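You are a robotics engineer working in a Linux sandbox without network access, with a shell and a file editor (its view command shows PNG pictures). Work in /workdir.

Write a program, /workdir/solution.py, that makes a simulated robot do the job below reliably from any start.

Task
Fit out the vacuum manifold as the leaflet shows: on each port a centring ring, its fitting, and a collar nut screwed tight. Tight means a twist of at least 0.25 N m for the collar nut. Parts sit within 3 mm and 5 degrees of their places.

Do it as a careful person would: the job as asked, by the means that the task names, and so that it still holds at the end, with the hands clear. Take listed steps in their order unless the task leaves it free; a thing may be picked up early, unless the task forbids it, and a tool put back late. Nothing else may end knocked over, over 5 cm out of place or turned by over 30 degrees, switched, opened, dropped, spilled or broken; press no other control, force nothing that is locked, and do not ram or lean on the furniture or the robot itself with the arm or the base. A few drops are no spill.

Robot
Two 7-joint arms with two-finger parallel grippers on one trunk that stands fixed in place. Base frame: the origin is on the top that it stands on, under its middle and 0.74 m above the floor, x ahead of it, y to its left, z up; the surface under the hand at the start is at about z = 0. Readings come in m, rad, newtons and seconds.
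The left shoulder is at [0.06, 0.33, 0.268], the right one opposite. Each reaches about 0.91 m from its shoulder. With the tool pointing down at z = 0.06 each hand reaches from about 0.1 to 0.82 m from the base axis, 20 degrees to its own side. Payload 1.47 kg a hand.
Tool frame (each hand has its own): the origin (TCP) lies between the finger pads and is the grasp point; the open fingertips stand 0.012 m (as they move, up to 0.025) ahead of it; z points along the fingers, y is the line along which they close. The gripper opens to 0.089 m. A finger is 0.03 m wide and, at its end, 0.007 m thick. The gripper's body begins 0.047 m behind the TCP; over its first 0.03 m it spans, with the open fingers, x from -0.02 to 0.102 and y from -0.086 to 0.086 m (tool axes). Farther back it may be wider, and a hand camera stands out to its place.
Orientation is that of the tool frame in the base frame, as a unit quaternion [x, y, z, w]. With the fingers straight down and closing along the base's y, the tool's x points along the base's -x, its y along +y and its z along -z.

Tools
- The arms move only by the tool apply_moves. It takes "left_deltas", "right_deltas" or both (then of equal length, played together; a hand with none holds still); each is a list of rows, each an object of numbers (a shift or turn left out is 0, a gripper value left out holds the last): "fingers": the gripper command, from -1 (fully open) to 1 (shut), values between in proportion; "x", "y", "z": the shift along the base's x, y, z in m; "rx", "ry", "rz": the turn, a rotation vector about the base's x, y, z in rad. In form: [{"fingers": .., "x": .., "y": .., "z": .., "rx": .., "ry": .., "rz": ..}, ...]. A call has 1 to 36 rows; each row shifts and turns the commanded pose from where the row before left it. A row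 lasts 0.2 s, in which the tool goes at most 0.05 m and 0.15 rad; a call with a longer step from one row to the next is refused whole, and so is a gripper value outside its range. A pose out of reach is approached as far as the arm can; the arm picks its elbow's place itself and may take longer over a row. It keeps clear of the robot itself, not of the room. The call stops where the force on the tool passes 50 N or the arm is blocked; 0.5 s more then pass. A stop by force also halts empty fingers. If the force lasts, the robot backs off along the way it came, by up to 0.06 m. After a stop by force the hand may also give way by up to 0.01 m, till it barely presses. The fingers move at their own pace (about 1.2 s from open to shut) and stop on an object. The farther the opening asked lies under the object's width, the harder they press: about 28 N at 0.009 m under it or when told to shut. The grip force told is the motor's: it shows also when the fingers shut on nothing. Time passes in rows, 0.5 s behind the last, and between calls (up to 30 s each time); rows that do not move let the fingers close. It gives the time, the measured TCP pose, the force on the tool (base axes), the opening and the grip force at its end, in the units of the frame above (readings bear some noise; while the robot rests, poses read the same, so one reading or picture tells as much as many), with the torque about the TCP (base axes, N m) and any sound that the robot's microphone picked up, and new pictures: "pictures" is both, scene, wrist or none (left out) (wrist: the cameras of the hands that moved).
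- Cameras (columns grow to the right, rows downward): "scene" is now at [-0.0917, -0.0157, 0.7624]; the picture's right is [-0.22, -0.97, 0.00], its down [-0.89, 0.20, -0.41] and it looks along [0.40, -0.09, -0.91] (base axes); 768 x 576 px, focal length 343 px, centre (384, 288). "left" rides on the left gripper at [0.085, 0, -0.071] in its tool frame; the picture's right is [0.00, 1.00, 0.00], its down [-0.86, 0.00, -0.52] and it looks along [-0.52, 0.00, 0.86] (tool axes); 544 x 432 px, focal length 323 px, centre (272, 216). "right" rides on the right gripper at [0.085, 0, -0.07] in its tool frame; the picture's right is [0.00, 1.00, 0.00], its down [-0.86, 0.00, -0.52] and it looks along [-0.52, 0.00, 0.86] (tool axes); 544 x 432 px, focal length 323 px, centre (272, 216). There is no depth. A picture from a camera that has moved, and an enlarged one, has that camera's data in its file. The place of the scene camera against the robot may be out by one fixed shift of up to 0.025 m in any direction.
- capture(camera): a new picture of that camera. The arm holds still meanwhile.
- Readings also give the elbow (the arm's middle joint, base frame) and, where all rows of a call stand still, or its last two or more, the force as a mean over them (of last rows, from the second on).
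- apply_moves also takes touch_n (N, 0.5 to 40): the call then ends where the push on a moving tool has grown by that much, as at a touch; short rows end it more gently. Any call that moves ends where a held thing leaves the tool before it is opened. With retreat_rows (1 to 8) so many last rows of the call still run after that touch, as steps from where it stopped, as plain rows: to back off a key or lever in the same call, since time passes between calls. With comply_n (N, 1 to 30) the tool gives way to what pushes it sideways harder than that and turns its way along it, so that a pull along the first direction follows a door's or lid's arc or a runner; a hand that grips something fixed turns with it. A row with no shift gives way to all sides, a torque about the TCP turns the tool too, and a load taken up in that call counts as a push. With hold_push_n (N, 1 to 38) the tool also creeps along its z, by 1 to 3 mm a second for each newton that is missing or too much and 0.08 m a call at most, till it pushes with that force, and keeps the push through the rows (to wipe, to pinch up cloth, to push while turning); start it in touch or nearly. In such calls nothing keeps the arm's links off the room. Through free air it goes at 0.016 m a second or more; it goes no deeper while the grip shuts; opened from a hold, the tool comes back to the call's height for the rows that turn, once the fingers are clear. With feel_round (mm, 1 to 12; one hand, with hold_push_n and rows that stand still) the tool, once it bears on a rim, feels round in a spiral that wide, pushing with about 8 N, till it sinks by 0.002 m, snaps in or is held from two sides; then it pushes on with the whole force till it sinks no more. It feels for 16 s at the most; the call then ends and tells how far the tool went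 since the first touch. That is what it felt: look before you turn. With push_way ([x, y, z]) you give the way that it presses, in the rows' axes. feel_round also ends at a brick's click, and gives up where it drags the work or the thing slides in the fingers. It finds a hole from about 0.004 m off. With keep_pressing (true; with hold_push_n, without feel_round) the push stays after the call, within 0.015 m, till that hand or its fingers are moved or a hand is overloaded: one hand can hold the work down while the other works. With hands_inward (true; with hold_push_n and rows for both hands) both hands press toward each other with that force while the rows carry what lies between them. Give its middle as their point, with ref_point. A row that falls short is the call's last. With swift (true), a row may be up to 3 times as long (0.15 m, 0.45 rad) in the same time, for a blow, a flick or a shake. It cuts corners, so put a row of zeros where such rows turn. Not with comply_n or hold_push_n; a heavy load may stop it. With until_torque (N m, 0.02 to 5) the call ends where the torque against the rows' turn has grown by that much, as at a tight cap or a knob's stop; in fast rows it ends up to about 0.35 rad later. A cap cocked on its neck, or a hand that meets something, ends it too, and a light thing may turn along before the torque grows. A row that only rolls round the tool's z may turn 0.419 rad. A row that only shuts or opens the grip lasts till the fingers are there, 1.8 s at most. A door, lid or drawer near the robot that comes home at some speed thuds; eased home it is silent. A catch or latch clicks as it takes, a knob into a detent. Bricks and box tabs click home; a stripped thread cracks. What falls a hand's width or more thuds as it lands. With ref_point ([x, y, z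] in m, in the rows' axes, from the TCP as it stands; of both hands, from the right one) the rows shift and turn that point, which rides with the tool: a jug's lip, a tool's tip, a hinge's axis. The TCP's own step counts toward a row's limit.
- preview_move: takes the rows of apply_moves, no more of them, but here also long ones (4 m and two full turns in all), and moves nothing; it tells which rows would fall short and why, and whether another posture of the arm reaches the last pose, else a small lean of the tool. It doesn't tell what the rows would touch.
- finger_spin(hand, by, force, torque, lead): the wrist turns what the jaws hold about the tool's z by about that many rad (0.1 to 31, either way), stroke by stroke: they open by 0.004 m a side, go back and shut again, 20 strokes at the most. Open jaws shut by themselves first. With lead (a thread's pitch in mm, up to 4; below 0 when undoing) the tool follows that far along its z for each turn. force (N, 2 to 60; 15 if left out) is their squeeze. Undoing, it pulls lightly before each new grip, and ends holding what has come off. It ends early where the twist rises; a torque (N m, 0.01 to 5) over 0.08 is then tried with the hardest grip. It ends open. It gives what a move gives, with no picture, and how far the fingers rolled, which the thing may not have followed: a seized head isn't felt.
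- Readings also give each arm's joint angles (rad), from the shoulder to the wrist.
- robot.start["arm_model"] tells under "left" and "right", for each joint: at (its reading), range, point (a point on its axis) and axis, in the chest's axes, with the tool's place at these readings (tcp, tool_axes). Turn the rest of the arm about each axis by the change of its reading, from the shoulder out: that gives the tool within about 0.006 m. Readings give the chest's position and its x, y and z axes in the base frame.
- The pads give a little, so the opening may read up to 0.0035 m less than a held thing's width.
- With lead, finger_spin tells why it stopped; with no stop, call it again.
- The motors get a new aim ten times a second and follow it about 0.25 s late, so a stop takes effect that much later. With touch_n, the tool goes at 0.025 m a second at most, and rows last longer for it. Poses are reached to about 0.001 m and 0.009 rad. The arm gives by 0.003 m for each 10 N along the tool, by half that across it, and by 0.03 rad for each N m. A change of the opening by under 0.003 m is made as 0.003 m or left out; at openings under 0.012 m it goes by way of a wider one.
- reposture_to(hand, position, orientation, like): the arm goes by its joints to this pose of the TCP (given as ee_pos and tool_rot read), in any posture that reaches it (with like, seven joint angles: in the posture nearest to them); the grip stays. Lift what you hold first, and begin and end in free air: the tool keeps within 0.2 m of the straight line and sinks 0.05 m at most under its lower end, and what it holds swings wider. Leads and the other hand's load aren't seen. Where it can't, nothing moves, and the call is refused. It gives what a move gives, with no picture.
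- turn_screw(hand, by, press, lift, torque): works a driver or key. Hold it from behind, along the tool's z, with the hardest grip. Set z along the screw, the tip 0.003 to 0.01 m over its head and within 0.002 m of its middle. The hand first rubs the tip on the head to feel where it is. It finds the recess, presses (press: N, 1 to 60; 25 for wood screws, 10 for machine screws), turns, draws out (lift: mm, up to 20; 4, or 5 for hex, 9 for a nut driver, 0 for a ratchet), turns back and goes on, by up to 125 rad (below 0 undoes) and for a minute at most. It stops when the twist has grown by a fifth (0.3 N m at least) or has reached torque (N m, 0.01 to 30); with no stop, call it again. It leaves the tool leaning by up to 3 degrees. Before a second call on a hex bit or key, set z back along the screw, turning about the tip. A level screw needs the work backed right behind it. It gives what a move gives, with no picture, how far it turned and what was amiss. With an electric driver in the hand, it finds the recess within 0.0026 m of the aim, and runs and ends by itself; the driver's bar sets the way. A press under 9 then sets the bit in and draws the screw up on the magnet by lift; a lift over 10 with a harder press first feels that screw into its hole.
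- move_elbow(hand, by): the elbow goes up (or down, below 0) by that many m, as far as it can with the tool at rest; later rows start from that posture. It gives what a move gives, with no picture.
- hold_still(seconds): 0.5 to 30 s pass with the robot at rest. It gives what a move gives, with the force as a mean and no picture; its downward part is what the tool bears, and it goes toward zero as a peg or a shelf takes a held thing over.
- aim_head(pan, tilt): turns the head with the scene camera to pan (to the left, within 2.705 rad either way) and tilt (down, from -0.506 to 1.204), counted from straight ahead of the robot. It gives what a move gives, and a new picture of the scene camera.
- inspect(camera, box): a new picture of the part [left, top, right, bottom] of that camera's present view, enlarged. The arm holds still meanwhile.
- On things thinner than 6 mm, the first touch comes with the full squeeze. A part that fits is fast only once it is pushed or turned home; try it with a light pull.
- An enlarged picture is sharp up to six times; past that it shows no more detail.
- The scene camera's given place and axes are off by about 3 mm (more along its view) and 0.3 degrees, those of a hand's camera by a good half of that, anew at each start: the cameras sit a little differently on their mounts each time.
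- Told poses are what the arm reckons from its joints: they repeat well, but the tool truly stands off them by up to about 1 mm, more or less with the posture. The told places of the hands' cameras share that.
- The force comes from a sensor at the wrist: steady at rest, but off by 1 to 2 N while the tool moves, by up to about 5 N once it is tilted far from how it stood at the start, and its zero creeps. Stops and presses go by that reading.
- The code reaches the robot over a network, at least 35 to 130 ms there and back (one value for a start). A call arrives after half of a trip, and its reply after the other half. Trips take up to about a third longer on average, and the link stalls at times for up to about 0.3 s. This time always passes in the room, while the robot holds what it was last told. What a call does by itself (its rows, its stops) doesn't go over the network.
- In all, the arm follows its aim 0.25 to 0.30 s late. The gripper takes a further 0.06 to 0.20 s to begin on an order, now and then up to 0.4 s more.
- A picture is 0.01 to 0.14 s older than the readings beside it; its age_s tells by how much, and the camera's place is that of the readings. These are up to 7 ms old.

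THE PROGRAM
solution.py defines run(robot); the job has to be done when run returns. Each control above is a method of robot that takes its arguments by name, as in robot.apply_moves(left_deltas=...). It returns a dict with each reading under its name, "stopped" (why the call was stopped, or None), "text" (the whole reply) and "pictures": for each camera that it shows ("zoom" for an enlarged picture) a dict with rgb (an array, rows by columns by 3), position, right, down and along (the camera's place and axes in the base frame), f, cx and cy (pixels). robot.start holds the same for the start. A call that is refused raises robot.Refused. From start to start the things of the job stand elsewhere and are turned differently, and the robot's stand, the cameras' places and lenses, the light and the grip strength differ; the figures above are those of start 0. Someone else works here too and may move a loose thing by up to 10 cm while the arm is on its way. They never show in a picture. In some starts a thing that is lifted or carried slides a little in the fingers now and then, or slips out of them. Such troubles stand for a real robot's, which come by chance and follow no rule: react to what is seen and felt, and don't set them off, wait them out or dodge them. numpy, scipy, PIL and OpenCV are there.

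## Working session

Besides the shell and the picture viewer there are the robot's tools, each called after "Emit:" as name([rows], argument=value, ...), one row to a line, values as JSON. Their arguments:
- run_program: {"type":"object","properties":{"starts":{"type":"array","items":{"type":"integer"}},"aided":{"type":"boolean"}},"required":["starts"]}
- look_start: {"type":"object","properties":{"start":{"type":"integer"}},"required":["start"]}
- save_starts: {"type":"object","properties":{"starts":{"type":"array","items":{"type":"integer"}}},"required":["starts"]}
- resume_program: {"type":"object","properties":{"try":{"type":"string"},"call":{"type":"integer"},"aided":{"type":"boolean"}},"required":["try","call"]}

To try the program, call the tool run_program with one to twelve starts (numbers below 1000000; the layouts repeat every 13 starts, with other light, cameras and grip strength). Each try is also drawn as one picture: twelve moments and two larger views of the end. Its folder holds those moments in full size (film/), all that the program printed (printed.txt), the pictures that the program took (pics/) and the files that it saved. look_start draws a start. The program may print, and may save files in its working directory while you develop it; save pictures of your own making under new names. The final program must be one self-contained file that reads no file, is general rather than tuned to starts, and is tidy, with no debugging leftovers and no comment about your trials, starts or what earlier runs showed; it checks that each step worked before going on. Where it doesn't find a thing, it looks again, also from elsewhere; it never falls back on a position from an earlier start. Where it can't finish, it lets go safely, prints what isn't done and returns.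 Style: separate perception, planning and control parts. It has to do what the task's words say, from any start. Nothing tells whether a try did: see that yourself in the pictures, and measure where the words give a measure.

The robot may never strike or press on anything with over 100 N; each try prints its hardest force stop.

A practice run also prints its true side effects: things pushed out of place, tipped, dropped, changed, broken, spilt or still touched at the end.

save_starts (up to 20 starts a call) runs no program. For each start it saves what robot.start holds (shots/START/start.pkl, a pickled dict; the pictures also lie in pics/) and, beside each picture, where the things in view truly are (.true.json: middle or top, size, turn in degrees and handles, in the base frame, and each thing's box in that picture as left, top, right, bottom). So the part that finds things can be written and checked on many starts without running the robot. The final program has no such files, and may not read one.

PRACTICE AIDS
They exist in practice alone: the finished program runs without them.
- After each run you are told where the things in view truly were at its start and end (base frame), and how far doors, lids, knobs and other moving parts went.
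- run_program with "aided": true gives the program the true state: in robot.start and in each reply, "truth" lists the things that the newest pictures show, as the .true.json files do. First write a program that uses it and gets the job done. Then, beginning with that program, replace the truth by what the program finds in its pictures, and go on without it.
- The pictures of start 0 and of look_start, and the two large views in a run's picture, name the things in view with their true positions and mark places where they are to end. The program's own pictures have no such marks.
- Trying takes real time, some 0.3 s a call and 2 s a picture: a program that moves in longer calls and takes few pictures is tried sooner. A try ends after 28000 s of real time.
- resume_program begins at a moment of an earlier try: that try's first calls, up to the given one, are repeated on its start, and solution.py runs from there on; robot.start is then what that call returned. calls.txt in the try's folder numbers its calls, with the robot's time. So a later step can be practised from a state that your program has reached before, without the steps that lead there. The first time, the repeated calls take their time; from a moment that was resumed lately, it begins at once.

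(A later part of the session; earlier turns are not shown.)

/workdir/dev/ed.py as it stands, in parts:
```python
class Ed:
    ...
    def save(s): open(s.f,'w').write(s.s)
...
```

```bash
cd /workdir && ls runs/036_start203/pics | grep png | sed -n 1,60p | tr '\n' ' '; sed -n 420,446p src/p4_job.py; cat src/p2_planning.py
```

```text
000_left.png 000_right.png 000_scene.png 001_left.png 002_zoom.png 003_zoom.png 004_zoom.png 005_zoom.png 006_zoom.png 007_right.png 008_zoom.png 015_right.png 016_zoom.png 018_zoom.png 019_zoom.png 023_right.png 027_right.png 032_right.png 037_right.png 047_left.png 050_left.png 054_left.png 058_left.png 062_left.png 066_left.png 074_zoom.png 081_zoom.png 085_left.png 086_zoom.png 090_left.png 093_left.png 102_zoom.png 108_zoom.png 111_left.png 119_left.png 120_left.png 121_zoom.png 122_zoom.png 126_zoom.png 130_zoom.png 133_zoom.png 137_left.png 138_zoom.png 146_left.png 147_left.png 148_zoom.png 151_zoom.png 155_zoom.png 158_zoom.png 161_left.png 162_zoom.png 170_left.png 171_left.png 172_zoom.png 173_zoom.png 177_zoom.png 180_zoom.png 183_zoom.png 186_left.png 187_zoom.png             self.tightened.discard(port)
            if sense < 0:
                arm.spin(-25.0, 2 * TIGHT)
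                arm.release(NUT.width + JAW_PLAY)
            elif any(arm.spin(25.0, TIGHT) for _ in range(3)):
                self.tightened.add(port)
        finally:
            arm.rise_to(goal.standoff.p[2])

    def finish(self):
        """Put down what is still held, and take both hands clear."""
        for arm in sorted(self.arms, key=lambda arm: arm is not self.arm):
            with suppress(Mishap, self.robot.Refused):
                if arm.load:
                    self.set_down()
                self.rest(arm)


def run(robot):
    job = Job(robot)
    try:
        job.work()
    except (Stuck, Mishap, robot.Refused) as reason:
        print(f"Stopped: {reason}.")
    finally:
        job.finish()
        print(f"Not done: {', '.join(job.undone())}." if job.undone() else "The manifold is fitted out.")
# ======================================================================================
# Planning: where a hand should go, and by which way
# ======================================================================================

DOWN = np.diag([-1.0, 1.0, -1.0])
YAWS = np.linspace(0, 2 * np.pi, 36, endpoint=False)
JAW_PLAY = 0.014  # how much wider than a part the fingers open round it
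WELL_HELD = 0.15  # the most by which a load that is to be fitted may lean in the hand
ASKEW = 0.5  # from this share of its axis along their line on, the jaws do not turn a part square
TOTTER, LYING = 0.2, 1.6  # tilts from which a part that is let go settles on its foot, and on its side
HOVER = 0.05  # the gap through which the camera sees a port past the held part
WRIST_LENGTH, WRIST_OFFSET = 0.247, 0.076  # from the TCP to the wrist joint, along and across the tool
UNDERSIDE = np.concatenate([[-Z], leaning(2.3, 6), leaning(np.pi / 2, 6)])


class Reach:
    """One arm's workspace. A stance is a tool pose as seen from the shoulder: azimuth, radius,
    height, two leans and the roll, which is zero when the camera points outward."""

    def __init__(self, shoulder):
        self.shoulder, self.outward = shoulder, np.sign(shoulder[1])

    def pose(self, stance):
        azimuth, radius, height, *lean, roll = stance
        return Pose(level(self.shoulder) + radius * heading(azimuth) + Z * height,
                    turn(Z * azimuth) @ turn((*lean, 0)) @ turn(Z * (np.pi + roll)) @ DOWN)

    def stance(self, pose, roll_near=0.0):
        offset = level(pose.p - self.shoulder)
        attitude = turn(-Z * bearing(offset)) @ pose.R
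        lean = swing(-Z, attitude[:, 2])
        roll = roll_near + wrap(bearing(lean.T @ attitude[:, 0]) - roll_near)
        return np.array([bearing(offset), norm(offset), pose.p[2], *rotation_vector(lean)[:2], roll])

    def stretch(self, point, axis=-Z):
        """0 with the elbow at ease, 1 with the arm straight or as folded as it goes with the elbow up."""
        wrist = point - WRIST_LENGTH * axis - self.shoulder
        span = np.hypot(wrist @ axis, norm(np.cross(wrist, axis)) - WRIST_OFFSET)
        return np.maximum((0.44 + 0.25 * axis[2] - span) / 0.08, (span - 0.575) / 0.05).clip(0)

    def strain(self, pose):
        """The cost of a pose near the ends of the joints; infinite beyond them."""
        worst = max(self.stretch(pose.p, pose.axis), (abs(self.stance(pose)[5]) - 2.1) / 0.65)
        return 0.5 * worst ** 2 if worst < 1 else np.inf

    def serves(self, part):
        """Whether the arm can work at ease over this part."""
        return self.stretch(part.middle + Z * 0.1) < 0.45

    def limbs(self, pose):
        """Points on the underside of the wrist and the forearm at this tool pose, with the elbow up."""
        cuff = pose.p - np.outer((0.19, WRIST_LENGTH), pose.axis)
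        wrist = cuff[1] + WRIST_OFFSET * np.cross(unit(np.cross(pose.axis, self.shoulder - cuff[1])), pose.axis)
        elbow = self.shoulder + 0.35 * level(cuff[1] - self.shoulder) + 0.23 * Z
        forearm = wrist + np.outer((0, 0.25, 0.5), elbow - wrist)
        return np.concatenate([*(cuff[:, None] + 0.05 * UNDERSIDE), *(forearm[:, None] + 0.065 * UNDERSIDE)])

    def resting_place(self, roll):
        return self.pose((self.outward * 0.9, 0.3, 0.36, 0, 0, np.clip(roll, -1.5, 1.5)))


@lru_cache
def gripper_points(opening):
    """Points all over the gripper, in the tool frame."""
    points = []
    for boxes, spacing in ((finger_boxes(opening), 0.016), (BODY_BOXES, 0.027)):
        for low, high in boxes:
            shares = grid(*[np.linspace(0, 1, int(side / spacing) + 2) for side in abs(high - low)])
            points.append(low + shares[(shares % 1 == 0).any(1)] * (high - low))
    return np.concatenate(points)


class Room:
    """The obstacles at one moment: known solids, and the space that was never seen to be free."""

    def __init__(self, scene, more_blocks=()):
        self.map, self.blocks = scene.map, [*scene.blocks(), *ROBOT_STAND, *more_blocks]

    def gap(self, points, target=None):
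        """How near the points come to a known solid other than the target part and its port."""
        def spared(block):
            return target and block.radius and norm(level(block.middle - target.middle)) < 0.015

        return min(block.distance(points).min() for block in self.blocks if not spared(block))

    def hazard(self, reach, pose, hand, wanted_gap, target=None):
        """The cost of what the hand's points and the limbs, which feel no touch, may meet at this pose."""
        hand, limbs = pose @ hand, reach.limbs(pose)
        gap = self.gap(hand, target)
        if limbs[:, 2].min() < 0.16:
            gap = min([gap] + [block.distance(limbs).min() for block in self.blocks if block not in ROBOT_STAND])
        if gap < 0.002 or min(hand[:, 2].min(), limbs[:, 2].min()) < 0.001:
            return np.inf
        (own, other), both = SHOULDERS[::int(reach.outward)], np.r_[hand, limbs]
        crowding = max(0.0, -own.distance(hand).min(), 0.03 - other.distance(both).min())
        clearance = self.map.clearance(both)
        return (max(0.0, wanted_gap - gap) / 0.0075) ** 2 + 3 * max(0.0, 1 - clearance / 0.025) ** 2 + 15 * crowding

    def elbow_room(self):
        """For each cell of the map, how far off the nearest thing is; tall things count as nearer."""
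        cells, unseen = self.map.cells, self.map.distances
        known = [block.distance(cells + Z * block.pose.p[2]) for block in self.blocks]
        return np.min([unseen[..., 0], unseen[..., 15] - 0.05, *known], 0)


@dataclass(eq=False)
class Goal:
    """A pose for an arm's tool, entered in a straight line from a stand-off, to work on a target."""
    arm: "Arm"
    pose: Pose
    standoff: Pose
    opening: float
    cost: float = 0.0
    target: Part = None


def ranked(goals, room, shunned, tries=24, dearest=np.inf):
    """The feasible goals, best first; those like a shunned pose or an earlier goal come later."""
    places, attitudes = np.array([goal.pose.p for goal in goals]), np.array([goal.pose.R for goal in goals])

    def resemblance(pose):
        return np.exp(-(norm(places - pose.p) / 0.05) ** 2 - 8 * np.sum((attitudes - pose.R) ** 2, (1, 2)))

    def difficulty(goal):
        reach, way = goal.arm.reach, np.linspace(0, goal.standoff.p - goal.pose.p, 4)
        strain = max(reach.strain(goal.pose), reach.strain(goal.standoff))
        if np.isinf(strain):
            return strain
        swept = np.concatenate(gripper_points(goal.opening) + (way @ goal.pose.R)[:, None])
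        roll = abs(reach.stance(goal.pose)[5] - goal.arm.stance[5])
        hidden = goal.target and room.gap(np.linspace(goal.pose @ goal.arm.camera.pose.p, goal.target.pose.p, 15), goal.target) < 0.008
        return strain + 0.03 * roll + 0.5 * bool(hidden) + room.hazard(reach, goal.pose, swept, 0.013, goal.target)

    costs = np.array([goal.cost for goal in goals], float) + 2 * sum(resemblance(pose) for pose in shunned)
    rated = set()
    while tries and costs.min() < dearest:
        best = costs.argmin()
        if best in rated:
            yield goals[best]
            costs += resemblance(goals[best].pose)
            costs[best], tries = np.inf, tries - 1
        else:
            rated.add(best)
            costs[best] += difficulty(goals[best])


def waypoints(route):
    """Poses along a route, short of its end, so close together that no obstacle fits in between."""
    for before, after in zip(route, route[1:]):
        shift, spin = after.p - before.p, rotation_vector(after.R @ before.R.T)
        for share in np.linspace(0, 1, int((norm(shift) + 0.05 * norm(spin)) / 0.022 + 0.9), endpoint=False):
            yield Pose(before.p + share * shift, turn(share * spin) @ before.R)


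def plan_route(reach, start, pose, room, hand, slanted):
    """Poses that lead up, round the shoulder and down to `pose`, as low as is safe; or None.

    The hand rises and sinks on the spot, or, on a slanted route, while it goes.
    """
    end = reach.stance(pose)
    change = end - start
    steps = np.max(abs(change) * ((start[1] + end[1]) / 0.06, 1 / 0.03, 0, 10, 10, 1 / 0.27))
    shares = np.linspace(0, 1, min(int(steps) + 2, 26))
    timings = [shares, ramp(shares, 0, 0.4), ramp(shares, 0.6, 1)]
    low, high = sorted((start[2], end[2]))
    slope = np.interp(shares, (0, 0.5, 0.6, 1), (start[2], high, high, end[2]))
    best, least = None, np.inf
    for lift, outward, rolling in itertools.product(np.arange(0, 0.3, 0.04), range(3), range(3)):
        height = (low if slanted else high) + lift
        cost = 7 * lift + 0.2 * (outward > 0) + 0.2 * (rolling > 0)
        if cost >= least or height > 0.45:
            continue
        progress = np.stack([timings[k] for k in (0, outward, 0, outward, outward, rolling)], 1)
        cruise = start + progress * change
        cruise[:, 2] = np.maximum(slope, height)
        route = [reach.pose(stance) for stance in cruise] + [pose]
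        for tool in itertools.islice(waypoints([reach.pose(start), *route]), 1, None):
            cost += room.hazard(reach, tool, hand, 0.025) + 20 * max(0, reach.stretch(tool.p, tool.axis) - 0.9)
            if cost >= least:
                break
        else:
            best, least = route, cost
    return best


def kept_low(route, height, reach, room, hand):
    """The route begun at this height and raised only where it must be, so that a load has no long way to fall."""
    def lowered(pose):
        return pose.shifted(Z * min(0.0, height - pose.p[2]))

    def clear(pose):
        points = np.r_[pose @ hand, reach.limbs(pose)]
        return room.gap(points) > 0.02 and room.map.clearance(points) > 0.035

    poses = []
    for pose, following in zip(route, route[1:]):
        while height < following.p[2] and not all(map(clear, waypoints([lowered(following), lowered(pose)]))):
            height += 0.01
        poses.append(lowered(pose))
    return poses + route[-1:]


def righting_cost(axis):
    """The cost of getting a part upright that is gripped with this axis in the tool frame.

    The hand can lean less far toward its camera than away from it; what is then left takes further grips.
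    """
    slant, skew, most = abs(axis[1]), angle_between(axis, -Z), 1.05 if axis[0] > 0 else 0.7
    if slant > ASKEW:
        return 12 - 2 * slant
    further_grips = np.ceil(max(0.0, skew - most - TOTTER) / (LYING - TOTTER))
    return 6 * slant + (skew > WELL_HELD) + 2 * min(skew, most) + 5 * further_grips


def grasps(part, arm, cost=0.0):
    """All ways for the arm to grip the part; the best go squarely across its waist."""
    axis, top = part.pose.axis, max(SENSOR.height, part.hull[:, 2].max())
    yaws = YAWS if abs(axis[2]) > 0.98 else bearing(axis) + YAWS[::2]
    leans = (-0.1, 0.1, *np.linspace(-1, 1, 9)) if part.tilt < TOTTER else np.linspace(-1, 1, 17)
    for yaw, lean in itertools.product(yaws, leans):
        attitude = turn(Z * yaw) @ DOWN @ turn(Y * lean)
        effort = 2 * abs(lean) + righting_cost(axis @ attitude)
        for pose, lowest, opening, penalty in holds(part, attitude):
            for retreat in [Z, pose.axis / pose.axis[2]] if lean else [Z]:
                yield Goal(arm, pose, pose.shifted((top + 0.015 - lowest) * retreat), opening, cost + effort + penalty, part)


def holds(part, attitude):
    """Tool poses round the part in this attitude, each with the fingers' lowest height, their opening and a cost.

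    For lack of room the fingers may open less wide and sit higher up or off the middle.
    """
    shape, axis, hull = part.shape, part.pose.axis, part.hull
    slant, inverted, tip = abs(axis @ attitude[:, 1]), axis[2] < -0.9, fingertip(shape.width)
    centre = part.middle if inverted or slant > ASKEW else part.pose @ shape.waist
    width = 2 * np.max(abs((hull - centre) @ attitude[:, 1])) if inverted or slant > 0.2 else shape.width
    corners = np.array([(-FINGER_HALF_WIDTH, 0, tip), (FINGER_HALF_WIDTH, 0, tip)]) @ attitude.T
    usual = 0.008 * np.clip(4 * attitude[2, 0], -1, 1)
    for aside, penalty in ((usual, 0), (usual, 1), (-0.008, 2), (0.008, 2), (0, 1.5)):
        point = centre + attitude @ (aside, 0, shape.overlap - tip)
        if slant < ASKEW:  # clear of a fitting's flange
            point += axis * max(0.0, np.max((centre - point - corners) @ axis) - 0.016)
        lowest = point[2] + corners[:, 2].min()
        rise = max(0.0, 0.0025 - lowest, (penalty == 1) * min(0.008 * axis[2], hull[:, 2].max() - lowest - 0.011))
        if -rise * attitude[2, 2] < shape.overlap - 0.001:
            yield Pose(point + Z * rise, attitude), lowest + rise, width + JAW_PLAY / (2 if penalty else 1), penalty


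def hemmed_in(scene, arms, shunned):
    """The loose parts that a hand can get at now, but hardly once the ports are built up."""
    towers = scene.manifold.towers(finished=True)

    def within_reach(part, blocks):
        return any(ranked([goal for arm in arms for goal in grasps(part, arm)], Room(scene, blocks), shunned, dearest=4))

    return [part for part in scene.loose if min(block.distance(part.middle) for block in towers) < 0.1
            and not within_reach(part, towers) and within_reach(part, ())]


def holding(load, yaw, spot, tilt=0.0):
    """The tool pose at which the load stands on this spot, with only this much of its tilt left."""
    righting = rotation_vector(swing(load.pose.axis, -Z))
    attitude = turn(Z * yaw) @ DOWN @ turn(righting - tilt * unit(righting))
    return Pose(spot - level(attitude @ load.middle) - Z * np.min(load.hull @ attitude[2]), attitude)


def placings(arm, load, home, below, cost=0.0):
    """All ways for the arm to bring a load home on a port, over the part below."""
    rise = below.hull[:, 2].max() + HOVER - home.pose.p[2]
    poses = [holding(load, yaw, home.pose.p) for yaw in YAWS]
    return [Goal(arm, pose, pose.shifted(Z * rise), load.shape.width + JAW_PLAY, cost, home) for pose in poses]


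def turnings(arm, nut, below, cost):
    """All ways for the arm to get its fingers round a nut on a port; a cramped arm turns it poorly."""
    gripped = Part(NUT, Pose(Z * (fingertip(NUT.width) - NUT.overlap) + NUT.waist, DOWN))
    return placings(arm, gripped, nut, below, cost + arm.reach.stretch(nut.middle) ** 2)


def set_downs(arm, room, taker):
    """Ways for the arm to put its load on a free spot, where `taker` can grip it or stand it up."""
    load, cells, goals = arm.load, room.map.cells, []
    opening = max(load.shape.width, arm.opening) + JAW_PLAY
    hand = gripper_points(opening)
    tilts = [0, TOTTER] if abs(load.pose.axis[1]) < ASKEW else []
    if angle_between(load.pose.axis, -Z) > 0.5:
        tilts.append(LYING)
    merit = (np.minimum(room.elbow_room(), 0.09) - 0.1 * norm(cells - level(arm.tool.p))
             - 0.1 * arm.reach.stretch(cells) - 0.1 * taker.reach.stretch(cells)
             - 0.5 * np.max([0.16 - block.distance(cells + Z * 0.1) for block in ROBOT_STAND], 0).clip(0))

    def regrip_cost(laid):
        regrips = [Pose(laid @ load.shape.waist + Z * 0.02, turn(Z * (bearing(laid.axis) + yaw)) @ DOWN @ turn(Y * lean))
                   for yaw, lean in ((0, 0.9), (np.pi, -0.6))]
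        return min(5, *(taker.reach.strain(pose) + room.hazard(taker.reach, pose, hand, 0.013) for pose in regrips))

    for _ in range(5):
        spot = cells.reshape(-1, 3)[merit.argmax()]
        for yaw, tilt in itertools.product(YAWS, tilts):
            pose = holding(load, yaw, spot, tilt)
            fall = np.clip(0.004 - np.min(pose @ hand @ Z), 0, 0.015) * (tilt > 0)
            cost = 4 * tilt + 100 * fall + 6 * max(0.0, angle_between(pose.axis, -Z) - 0.9) - 10 * merit.max()
            if tilt == LYING:
                cost += regrip_cost(pose @ load.pose)
            goals.append(Goal(arm, pose.shifted(Z * fall), pose.shifted(Z * 0.06), opening, cost))
        merit[norm(cells - spot) < 0.07] = -np.inf
    return goals


def vantages(arm, bench_map, chance, cost):
    """The arm's best places to look from, for a thing that has this chance of being on each cell."""
    cells, chance = bench_map.cells[::2, ::2], chance[::2, ::2] / chance[::2, ::2].sum()
    open_pixels, goals = arm.camera.past_fingers(Pose(np.zeros(3)), FULL_OPENING), []
    for stance in grid(np.arange(-4, 5) * 0.3, (0.27, 0.36, 0.45), (0.22, 0.33), [0], [0], np.arange(-2, 3) * 1.1):
        pose = arm.reach.pose(stance)
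        camera = replace(arm.camera, pose=pose @ arm.camera.pose)
        gain = chance[bench_map.in_sight(camera, open_pixels, cells)].sum()
        goals.append(Goal(arm, pose, pose, FULL_OPENING, cost - 0.5 * np.log(gain + 1e-6)))
    return sorted(goals, key=lambda goal: goal.cost)[:150]


def overlooks(arm, point, height, roll):
    """Poses over this point, with a roll as near as may be to the one asked."""
    azimuth, radius = arm.reach.stance(Pose(point, DOWN))[:2]
    for change in np.arange(-4, 5) * 0.2:
        pose = arm.reach.pose((azimuth, radius, height, 0, 0, roll + change))
        yield Goal(arm, pose, pose, FULL_OPENING, abs(change))
```

```bash
cd /workdir && cat src/p0_geometry.py; cat build.sh; cat dev/ed.py dev/tr.sh; ls dev
```

```text
"""Fit out the vacuum manifold: a centring ring, a fitting and a tight collar nut on each port.

The file has five parts: geometry, perception, planning, control and the job itself.
Lengths are in metres and angles in radians, but part outlines are in millimetres.
"""
import copy
import itertools
from contextlib import suppress
from dataclasses import dataclass, field, replace
from functools import cached_property, lru_cache

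import cv2
import numpy as np
from scipy import ndimage
from scipy.optimize import least_squares
from scipy.spatial.transform import Rotation

# ======================================================================================
# Geometry: poses, the parts and the gripper
# ======================================================================================

X, Y, Z = np.eye(3)


def turn(vector):
    return Rotation.from_rotvec(vector).as_matrix()


def rotation_vector(matrix):
    return Rotation.from_matrix(matrix).as_rotvec()


def norm(vectors):
    return np.linalg.norm(vectors, axis=-1)


def unit(vectors):
    return vectors / np.maximum(norm(vectors), 1e-12)[..., None]


def wrap(angle):
    return (angle + np.pi) % (2 * np.pi) - np.pi


def heading(angle):
    return np.stack([np.cos(angle), np.sin(angle), np.zeros_like(angle)], -1)


def bearing(vector):
    return np.arctan2(vector[1], vector[0])


def level(vector):
    return vector * (1, 1, 0)


def angle_between(a, b):
    return np.arctan2(norm(np.cross(a, b)), a @ b)


def swing(a, b):
    """The shortest rotation that takes direction a to direction b."""
    axis = np.cross(a, b)
    return turn((unit(axis) if norm(axis) > 1e-9 else X) * angle_between(a, b))


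def grid(*axes):
    return np.stack(np.meshgrid(*axes, indexing="ij"), -1).reshape(-1, len(axes))


def ramp(values, zero, one):
    return np.clip((values - zero) / (one - zero), 0, 1)


@dataclass(eq=False)
class Pose:
    p: np.ndarray
    R: np.ndarray = field(default_factory=lambda: np.eye(3))

    def __matmul__(self, other):
        if isinstance(other, Pose):
            return Pose(self.R @ other.p + self.p, self.R @ other.R)
        return other @ self.R.T + self.p

    def inverse(self):
        back = np.linalg.inv(self.R)
        return Pose(-back @ self.p, back)

    def shifted(self, by):
        return Pose(self.p + by, self.R)

    def turned(self, matrix, about):
        return Pose(about + matrix @ (self.p - about), matrix @ self.R)

    @property
    def axis(self):
        return self.R[:, 2]


BENCH, BLACK, DARK, BRASS, BLUE, PALE, MIRROR = range(7)


class Shape:
    """A solid of revolution about z with its foot at z = 0.

    Each outline row holds a radius, a height, the finish of the face that runs on to the
    next row, and whether this corner shows as a line even where it is no silhouette.
    `cue` is the finish to search for. `grip` holds the gripped diameter, the height of the
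    grip on the axis and how far the fingertips reach past that point.
    """

    def __init__(self, name, cue, grip, outline):
        self.name, self.cue = name, cue
        self.width, self.waist, self.overlap = grip[0] / 1000, Z * grip[1] / 1000, grip[2] / 1000
        rows = np.array(outline, float)
        self.corners = rows[:, :2] / 1000
        self.sides = np.roll(self.corners, -1, 0) - self.corners
        self.normals = unit(self.sides[:, ::-1] * (1, -1))
        self.finish, self.creased = rows[:, 2].astype(int), rows[:, 3] > 0
        self.radius, self.height = self.corners.max(0)
        self.middle = Z * self.height / 2
        self.extent = np.hypot(self.radius, self.height / 2)
        spokes = heading(np.linspace(0, 2 * np.pi, 16, endpoint=False))
        outer = cv2.convexHull(self.corners.astype(np.float32))[:, 0]
        self.hull = np.concatenate([spokes * r + Z * z for r, z in outer if r > 0])

    def cast(self, eye, rays):
        """For each ray the multiple of it at which it meets the solid, and the face it meets."""
        (r, z), (dr, dz) = self.corners.T, self.sides.T
        dx, dy, up = rays.T[:, :, None]
        flat = dz == 0
        with np.errstate(all="ignore"):
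            slope = dr / dz
            base = r + slope * (eye[2] - z)
            a = dx * dx + dy * dy - (slope * up) ** 2
            b = eye[0] * dx + eye[1] * dy - base * slope * up
            c = eye[0] ** 2 + eye[1] ** 2 - base ** 2
            t = np.where(flat, (z - eye[2]) / up, (-b - np.sign(dz) * np.sqrt(b * b - a * c)) / a)
            along = np.where(flat, (np.hypot(eye[0] + t * dx, eye[1] + t * dy) - r) / dr,
                             (eye[2] + t * up - z) / dz)
            t = np.where((along >= 0) & (along <= 1) & (t > 0), t, np.inf)
        return t.min(1), t.argmin(1)

    def lines(self, eye, spacing=0.0015):
        """Points on the creases and silhouettes that show from `eye`, and their tangents."""
        points, tangents = [], []
        for k, (r, z) in enumerate(self.corners):
            spokes = heading(np.linspace(0, 2 * np.pi, int(2 * np.pi * r / spacing), endpoint=False))
            sight = np.c_[spokes @ eye - r, np.full(len(spokes), eye[2] - z)]
            shows = self.creased[k] | ((sight @ self.normals[k] > 0) != (sight @ self.normals[k - 1] > 0))
            points.append(spokes[shows] * r + Z * z)
            tangents.append(np.cross(Z, spokes[shows]))
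            dr, dz = self.sides[k]
            grazing = (r + (eye[2] - z) * dr / dz) / (norm(eye[:2]) + 1e-9) if dz > 0.0025 else 1
            for side in (-1, 1) if abs(grazing) < 1 else ():
                spoke = heading(bearing(eye) + side * np.arccos(grazing))
                foot, edge = spoke * r + Z * z, spoke * dr + Z * dz
                count = int(norm(np.cross(edge, unit(eye - foot))) / spacing)
                points.append(foot + np.outer((np.arange(count) + 0.5) / max(count, 1), edge))
                tangents.append(np.tile(unit(edge), (count, 1)))
        points, tangents = np.concatenate(points), np.concatenate(tangents)
        reach, _ = self.cast(eye, points - eye)
        seen = (1 - reach) * norm(points - eye) < 0.0005
        return points[seen], tangents[seen]


FLANGE = [(0, 5, MIRROR, 0), (13.8, 5, MIRROR, 0), (13.8, 0, MIRROR, 1), (17.3, 0, MIRROR, 0),
          (18, 0.7, MIRROR, 1), (18, 7.2, PALE, 1), (17.2, 8, PALE, 0), (11, 8, MIRROR, 0)]
RING = Shape("centring ring", BLACK, (36, 7, 3.5), [
    (9.9, 0, PALE, 1), (11.65, 0, MIRROR, 1), (12.6, 1, MIRROR, 0), (12.6, 4, BLACK, 0),
    (16.5, 4, BLACK, 0), (18, 5.5, BLACK, 0), (18, 8.5, BLACK, 0), (16.5, 10, BLACK, 0),
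    (12.6, 10, MIRROR, 0), (12.6, 13, MIRROR, 0), (11.65, 14, PALE, 1), (9.9, 14, MIRROR, 1)])
PLUG = Shape("vent plug", DARK, (25.5, 33, 11), FLANGE + [
    (11, 14.2, BRASS, 0), (12, 14.2, BRASS, 1), (12, 28.7, BRASS, 1), (6, 28.7, BRASS, 0),
    (6, 34.4, DARK, 0), (12.7, 34.4, DARK, 0), (12.8, 45.1, DARK, 0), (12.1, 46.9, DARK, 0),
    (3.2, 47, BRASS, 1), (0, 47, MIRROR, 0)])
SENSOR = Shape("vacuum sensor", BLUE, (27, 33, 11), FLANGE + [
    (11, 14, BLUE, 0), (12.4, 14, BLUE, 0), (13.4, 15.2, BLUE, 0), (13.4, 25.7, PALE, 1),
    (13.4, 36.1, BLUE, 1), (13.4, 47.6, BLUE, 0), (11.9, 49.2, BLUE, 0), (5.9, 49.2, DARK, 1),
    (5.9, 52, DARK, 0), (0, 52, MIRROR, 0)])
NOZZLE = Shape("hose nozzle", PALE, (16, 31, 11), FLANGE + [
    (11, 14, PALE, 0), (8.3, 14, MIRROR, 0), (8.2, 45.3, MIRROR, 0), (6.55, 48, PALE, 1),
    (5.05, 48, BLACK, 1), (0, 48, MIRROR, 0)])
NUT = Shape("collar nut", BRASS, (50, 13, 6), [
    (21, 0, BRASS, 1), (24.2, 0, BRASS, 1), (24.9, 0.9, BRASS, 0), (25, 25.2, BRASS, 0),
    (24.2, 26, BRASS, 1), (14.9, 26, BRASS, 1), (15, 23.7, BRASS, 0), (15.8, 23, BRASS, 0),
    (21, 23, BRASS, 0)])
PORT = Shape("port", BLACK, (40, 8, 0), [
    (0, 0, MIRROR, 0), (20, 0, MIRROR, 0), (20, 15, MIRROR, 0), (19, 16, PALE, 1),
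    (13.8, 16, BLACK, 1), (13.8, 1, BLACK, 0), (0, 1, MIRROR, 0)])

FITTINGS = {"VENT": PLUG, "GAUGE": SENSOR, "HOSE": NOZZLE}
LOOSE_SHAPES = (RING, PLUG, SENSOR, NOZZLE, NUT)
PORTS = range(len(FITTINGS))
PORT_SPACING = 0.090
TUBE_HEIGHT = 0.038
PORT_TOP = 0.076
# The height of each part's foot over the bench when it is home.
SEAT = {PORT: PORT_TOP - PORT.height, RING: 0.072, PLUG: 0.082, SENSOR: 0.082, NOZZLE: 0.082,
        NUT: 0.067}
THREAD_PITCH = 0.002
THREAD_LENGTH = 0.006

FULL_OPENING = 0.089
FINGER_HALF_WIDTH = 0.015


def fingertip(opening):
    """How far the fingertips stand ahead of the TCP; they swing forward as they shut."""
    return np.interp(opening, (0.022, 0.036, 0.049, 0.067, 0.089),
                     (0.025, 0.0241, 0.0228, 0.0194, 0.012))


def finger_boxes(opening):
    """Low and high corners, in the tool frame, of the boxes round the fingers and their links."""
    tip, inner, half = fingertip(opening), opening / 2, FINGER_HALF_WIDTH + 0.0005
    one_side = np.array([[(-half, inner, tip - 0.040), (half, inner + 0.007, tip)],
                         [(-0.009, inner, tip - 0.040), (0.009, inner + 0.013, tip - 0.008)],
                         [(-0.014, inner, tip - 0.056), (0.014, inner + 0.022, tip - 0.040)],
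                         [(-0.014, inner, -0.085), (0.014, 0.053 + 0.75 * inner, tip - 0.056)]])
    return np.concatenate([one_side, one_side * (1, -1, 1)])


BODY_BOXES = np.array([[(-0.026, -0.052, -0.080), (0.026, 0.052, -0.047)],
                       [(-0.034, -0.052, -0.150), (0.034, 0.052, -0.080)],
                       [(-0.040, -0.045, -0.220), (0.040, 0.045, -0.150)],
                       [(-0.058, -0.022, -0.125), (-0.030, 0.022, -0.078)],
                       [(0.030, -0.006, -0.125), (0.075, 0.006, -0.085)],
                       [(0.070, -0.014, -0.100), (0.108, 0.014, -0.062)]])


@dataclass(eq=False)
class Block:
    """A box with rounded upright edges; without length and width it is a cylinder."""
    pose: Pose
    height: float
    radius: float = 0.0
    half_sides: tuple = (0.0, 0.0)

    def distance(self, points):
        local = (points - self.pose.p) @ self.pose.R
        aside = norm(np.maximum(abs(local[..., :2]) - self.half_sides, 0)) - self.radius
        return np.maximum(aside, abs(local[..., 2] - self.height / 2) - self.height / 2)

    @property
    def middle(self):
        return self.pose @ (Z * self.height / 2)

    @property
    def hull(self):
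        spokes = heading((np.arange(16) + 0.5) * np.pi / 8)
        foot = spokes * self.radius + np.sign(spokes) * (*self.half_sides, 0)
        return self.pose @ np.concatenate([foot, foot + Z * self.height])


# The camera post with its foot and bracket, and the bases of the arms.
ROBOT_STAND = [Block(Pose(np.array([0.0, 0.0, 0.0])), 0.09, radius=0.05),
               Block(Pose(np.array([-0.01, 0.0, 0.09])), 0.017, half_sides=(0.09, 0.026)),
               Block(Pose(np.array([-0.008, 0.0, 0.1])), 0.7, half_sides=(0.023, 0.015)),
               *(Block(Pose(np.array([0.06, y, 0.0])), 0.33, radius=0.063) for y in (0.33, -0.33))]
# The room that the shoulders may take up or overhang as they turn.
SHOULDERS = [Block(Pose(np.array([0.06, y, -0.1])), 0.7, radius=0.13) for y in (0.33, -0.33)]
#!/bin/bash
# build.sh [final]  : final file, or with the development wrapper (+ extra files)
cd /workdir
python3 - "$@" <<'PY'
import sys,glob
s="\n\n".join(open(f).read() for f in sorted(glob.glob('src/p*.py')))
open('dev/clean.py','w').write(s)
if sys.argv[1:]!=['final']: s+=open('dev/wrap.py').read()+"".join(open(f).read() for f in sys.argv[1:])
compile(s,'solution.py','exec'); open('solution.py','w').write(s); print(len(s.splitlines()),'lines')
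PY
class Ed:
    def __init__(s,f): s.f='/workdir/src/'+f; s.s=open(s.f).read()
    def rep(s,a,b):
        assert s.s.count(a)==1,(s.s.count(a),a); s.s=s.s.replace(a,b); s.save()
    def between(s,a,b,new):
        assert s.s.count(a)==1,(s.s.count(a),a); i=s.s.index(a); j=s.s.index(b,i+1) if b else len(s.s); s.s=s.s[:i]+new+s.s[j:]; s.save()
    def save(s): open(s.f,'w').write(s.s)
G,P,N,C,J=(Ed(f) for f in('p0_geometry.py','p1_perception.py','p2_planning.py','p3_control.py','p4_job.py'))
#!/bin/bash
# tr.sh RUN START FROM TO : compact trace
python3 - "$@" <<'PY'
import sys,re,glob
run,s,a,b=map(int,sys.argv[1:5]); skip=sys.argv[5:] or ['confirm']
n=0; last=None; k=0
for l in open(f'/workdir/runs/{run:03d}_start{s}/trace.txt').read().splitlines():
    m=re.match(r'\[\d+ #(\d+)\]\s*',l)
    if m: n=int(m.group(1)); l=f"{n} "+l[m.end():]
    if not a<=n<=b or any(x in l for x in skip+['back_off','fingers rolled','strokes:']) or l.rstrip().endswith('look  -> .') or ('STOP' in l and 'left the tool' in l): continue
    if 'PREVIEW' in l: l='  P '+l.split()[1]+' '+re.sub(r'.*\(row \d+: ([^;]*).*',r'\1',l)
    l=re.sub(r'(?<=[\[ ])(-?\d{2,})\.\d(?=[,\]])',r'\1',l).replace('-0.0,','0.0,').replace(' ax[0.0, 0.0, 1.0]','').replace(' l1.00 s1.00','').replace(', ',',').replace('Trying again: ','~').replace('approach  -> <goal','go').replace('; the commanded pose is now the measured one','')
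    l=re.sub(r'(\.\d\d)\d(?=[,\]])',r'\1',l)
    if l==last: k+=1; continue
    if k: print('   x',k+1)
    k=0; last=l; print(l[:170])
PY
base.py
clean.py
drops.py
dry.py
ed.py
errs.py
errs2.py
errs3.py
feas.py
final_v1.py
final_v2.py
final_v3.py
fk.py
gmap.py
grips.py
h1.py
h2.py
h3.py
h4.py
h5.py
keys.py
kin.py
lg.py
lineups.pkl
m1.py
m2.py
m3.py
m4.py
m5.py
m6.py
mkresume.py
news.py
nuts.py
posture.py
regrasp.py
replay.py
snap.py
spins.py
sweep.py
t1.py
t2.py
t3.py
tr.sh
upper.py
vis.py
wrap.py
```

```bash
cd /workdir && python3 - <<'E'
from PIL import Image, ImageDraw
fs=['090_left','093_left','102_zoom','108_zoom','111_left','119_left','121_zoom','126_zoom','130_zoom','133_zoom','137_left','138_zoom']
W,H=480,380
im=Image.new('RGB',(W*4,H*3))
for i,f in enumerate(fs):
    a=Image.open(f'runs/036_start203/pics/{f}.png').convert('RGB'); a.thumbnail((W,H)); ImageDraw.Draw(a).text((3,3),f,fill='yellow'); im.paste(a,(i%4*W,i//4*H))
im.save('/tmp/m.png')
E
cat dev/wrap.py dev/h5.py
```

```text
# ---------------- development wrapper (not part of the final file)
import pickle, time, traceback
_LOG = []; _T = [0.0]; _TRUTH = {}; _TXT = []
import builtins
def print(*a):
    s = " ".join(map(str, a)); _TXT.append(s)
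    if not s.startswith(("[", " ")): builtins.print(s.replace("Trying again: ", "~").replace("stopped in row ", "")[:48] if "Traceback" not in s else s[-900:])
def _mm(v): return np.round(np.asarray(v) * 1000, 1).tolist()
def _fmt(a):
    if isinstance(a, Part): return f"<{a.shape.name.split()[-1]} {_mm(a.pose.p)} ax{np.round(a.pose.axis, 3).tolist()} l{a.likeness:.2f} s{a.support:.2f}>"
    if isinstance(a, Shape): return a.name.split()[-1]
    if isinstance(a, Arm): return a.side
    if isinstance(a, Goal): return f"<goal {a.arm.side} {_mm(a.pose.p)} st{np.round(a.arm.reach.stance(a.pose), 2).tolist()} c{a.cost:.2f}>"
    if isinstance(a, Pose): return f"<pose {_mm(a.p)}>"
    if isinstance(a, (bool, np.bool_, int, str)) or a is None: return str(a)
    if isinstance(a, float): return f"{a:.4f}"
    if isinstance(a, (list, tuple)) and len(a) < 5: return "[" + ",".join(map(_fmt, a)) + "]"
    return "."
def _trace(owner, name, before=False, extra=None):
    f = globals().get(name) if owner is None else getattr(owner, name, None)
    if f is None: return
    def g(*a, **k):
        args = " ".join(s for s in map(_fmt, a) if s != ".")
        if before: print(f"[{_T[0]:.0f} #{len(_LOG)}] > {name} {args}")
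        t = time.process_time(); r = f(*a, **k); t = time.process_time() - t
        if not before: print(f"[{_T[0]:.0f} #{len(_LOG)}]    {name} {args} -> {_fmt(r)} {extra(*a) if extra else ''}" + (f" cpu{t:.1f}" if t > 2 else ""))
        return r
    if owner is None: globals()[name] = g
    else: setattr(owner, name, g)
def _st(arm): return f"tcp{_mm(arm.tool.p)} F{arm.force.tolist()} op{arm.opening} sq{arm.squeeze}" + (f" held{_fmt(arm.held)}" if arm.load else "")
for _n in ("pick_up", "set_down", "put_on", "turn_nut", "study_ports", "back_off", "finish", "lose"): _trace(Job, _n, True)
_trace(Job, "approach"); _trace(Job, "line_up"); _trace(Job, "lower_onto", extra=lambda j, *a: _st(j.arm))
_trace(Job, "confirm")
_trace(Arm, "grip", extra=lambda a, *b: _st(a)); _trace(Arm, "spin", extra=lambda a, *b: _st(a))
_trace(None, "find_held"); _trace(Manifold, "uppermost", extra=lambda m, v, p: f"home{_mm(m.home(p, PORT).middle[:2])}")
_trace(Eye, "calibrate", extra=lambda e, s, f: f"n{len(s)} {_mm(e.correction.p)} {_mm(rotation_vector(e.correction.R))}")
_SEEN = set()
def _news(job, *a):
    now = set(job.scene.loose); s = " ".join(["+" + _fmt(p) for p in now - _SEEN] + ["-" + _fmt(p.shape) for p in _SEEN - now])
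    _SEEN.clear(); _SEEN.update(now); return s
_trace(Job, "look", extra=_news)
class _Proxy:
    def __init__(s, robot): s._r = robot; s.Refused = robot.Refused; s.start = {k: v for k, v in robot.start.items() if k != "truth"}
    def __getattr__(s, name):
        def call(**k):
            try: r = getattr(s._r, name)(**k)
            except s.Refused as e:
                print("   REFUSED", name, e); _LOG.append((name, k, str(e))); raise
            keep = dict(r)
            if r.get("pictures"): keep["pictures"] = {c: {**p, "rgb": cv2.imencode(".png", p["rgb"])[1]} for c, p in r["pictures"].items()}
            if name != "preview_move": keep["text"] = r["text"][-400:]
            _LOG.append((name, k, keep)); _T[0] = r.get("time_s", _T[0])
            if r.get("stopped") and "as was asked" not in r["stopped"]: print(f"[{_T[0]:.0f} #{len(_LOG)}]    STOP", name, r["stopped"])
            for key in r:
                if "sound" in key or "heard" in key or key in ("fingers rolled", "strokes"): print(f"[{_T[0]:.0f} #{len(_LOG)}]      {key}: {r[key]}")
            if name == "preview_move" and "every row" not in r["text"]: print("      PREVIEW", r["text"][:230].replace("\n", " "))
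            return {a: b for a, b in r.items() if a != "truth"}
        return call
_run = run
def run(robot):
    proxy = _Proxy(robot); t = time.time()
    if len(proxy.start.get("pictures") or {}) < 2: proxy.start["pictures"] = {c: robot.capture(camera=c)["pictures"][c] for c in ("left", "right")}
    try: _run(proxy)
    except Exception: print(traceback.format_exc())
    finally:
        print(f"sim {_T[0]} real {time.time() - t:.0f} cpu {time.process_time():.0f} calls {len(_LOG)} pics {sum(n in ('capture', 'inspect') for n, _, _ in _LOG)}")
        pickle.dump((proxy.start, _LOG), open("log.pkl", "wb")); open("trace.txt", "w").write("\n".join(_TXT))


_SNAP = []
_pick = Job.pick_up
def _snap(job, parts):
    _SNAP.append((len(_LOG), job.scene.map.ceiling.astype(np.float16), [(p.shape.name, p.pose.p, p.pose.R, p in parts) for p in job.scene.loose],
                  (job.manifold.pose.p, job.manifold.pose.R, [[s.name for s in st] for st in job.manifold.stacks])))
    pickle.dump(_SNAP, open("snap.pkl", "wb"))
    return _pick(job, parts)
Job.pick_up = _snap
```

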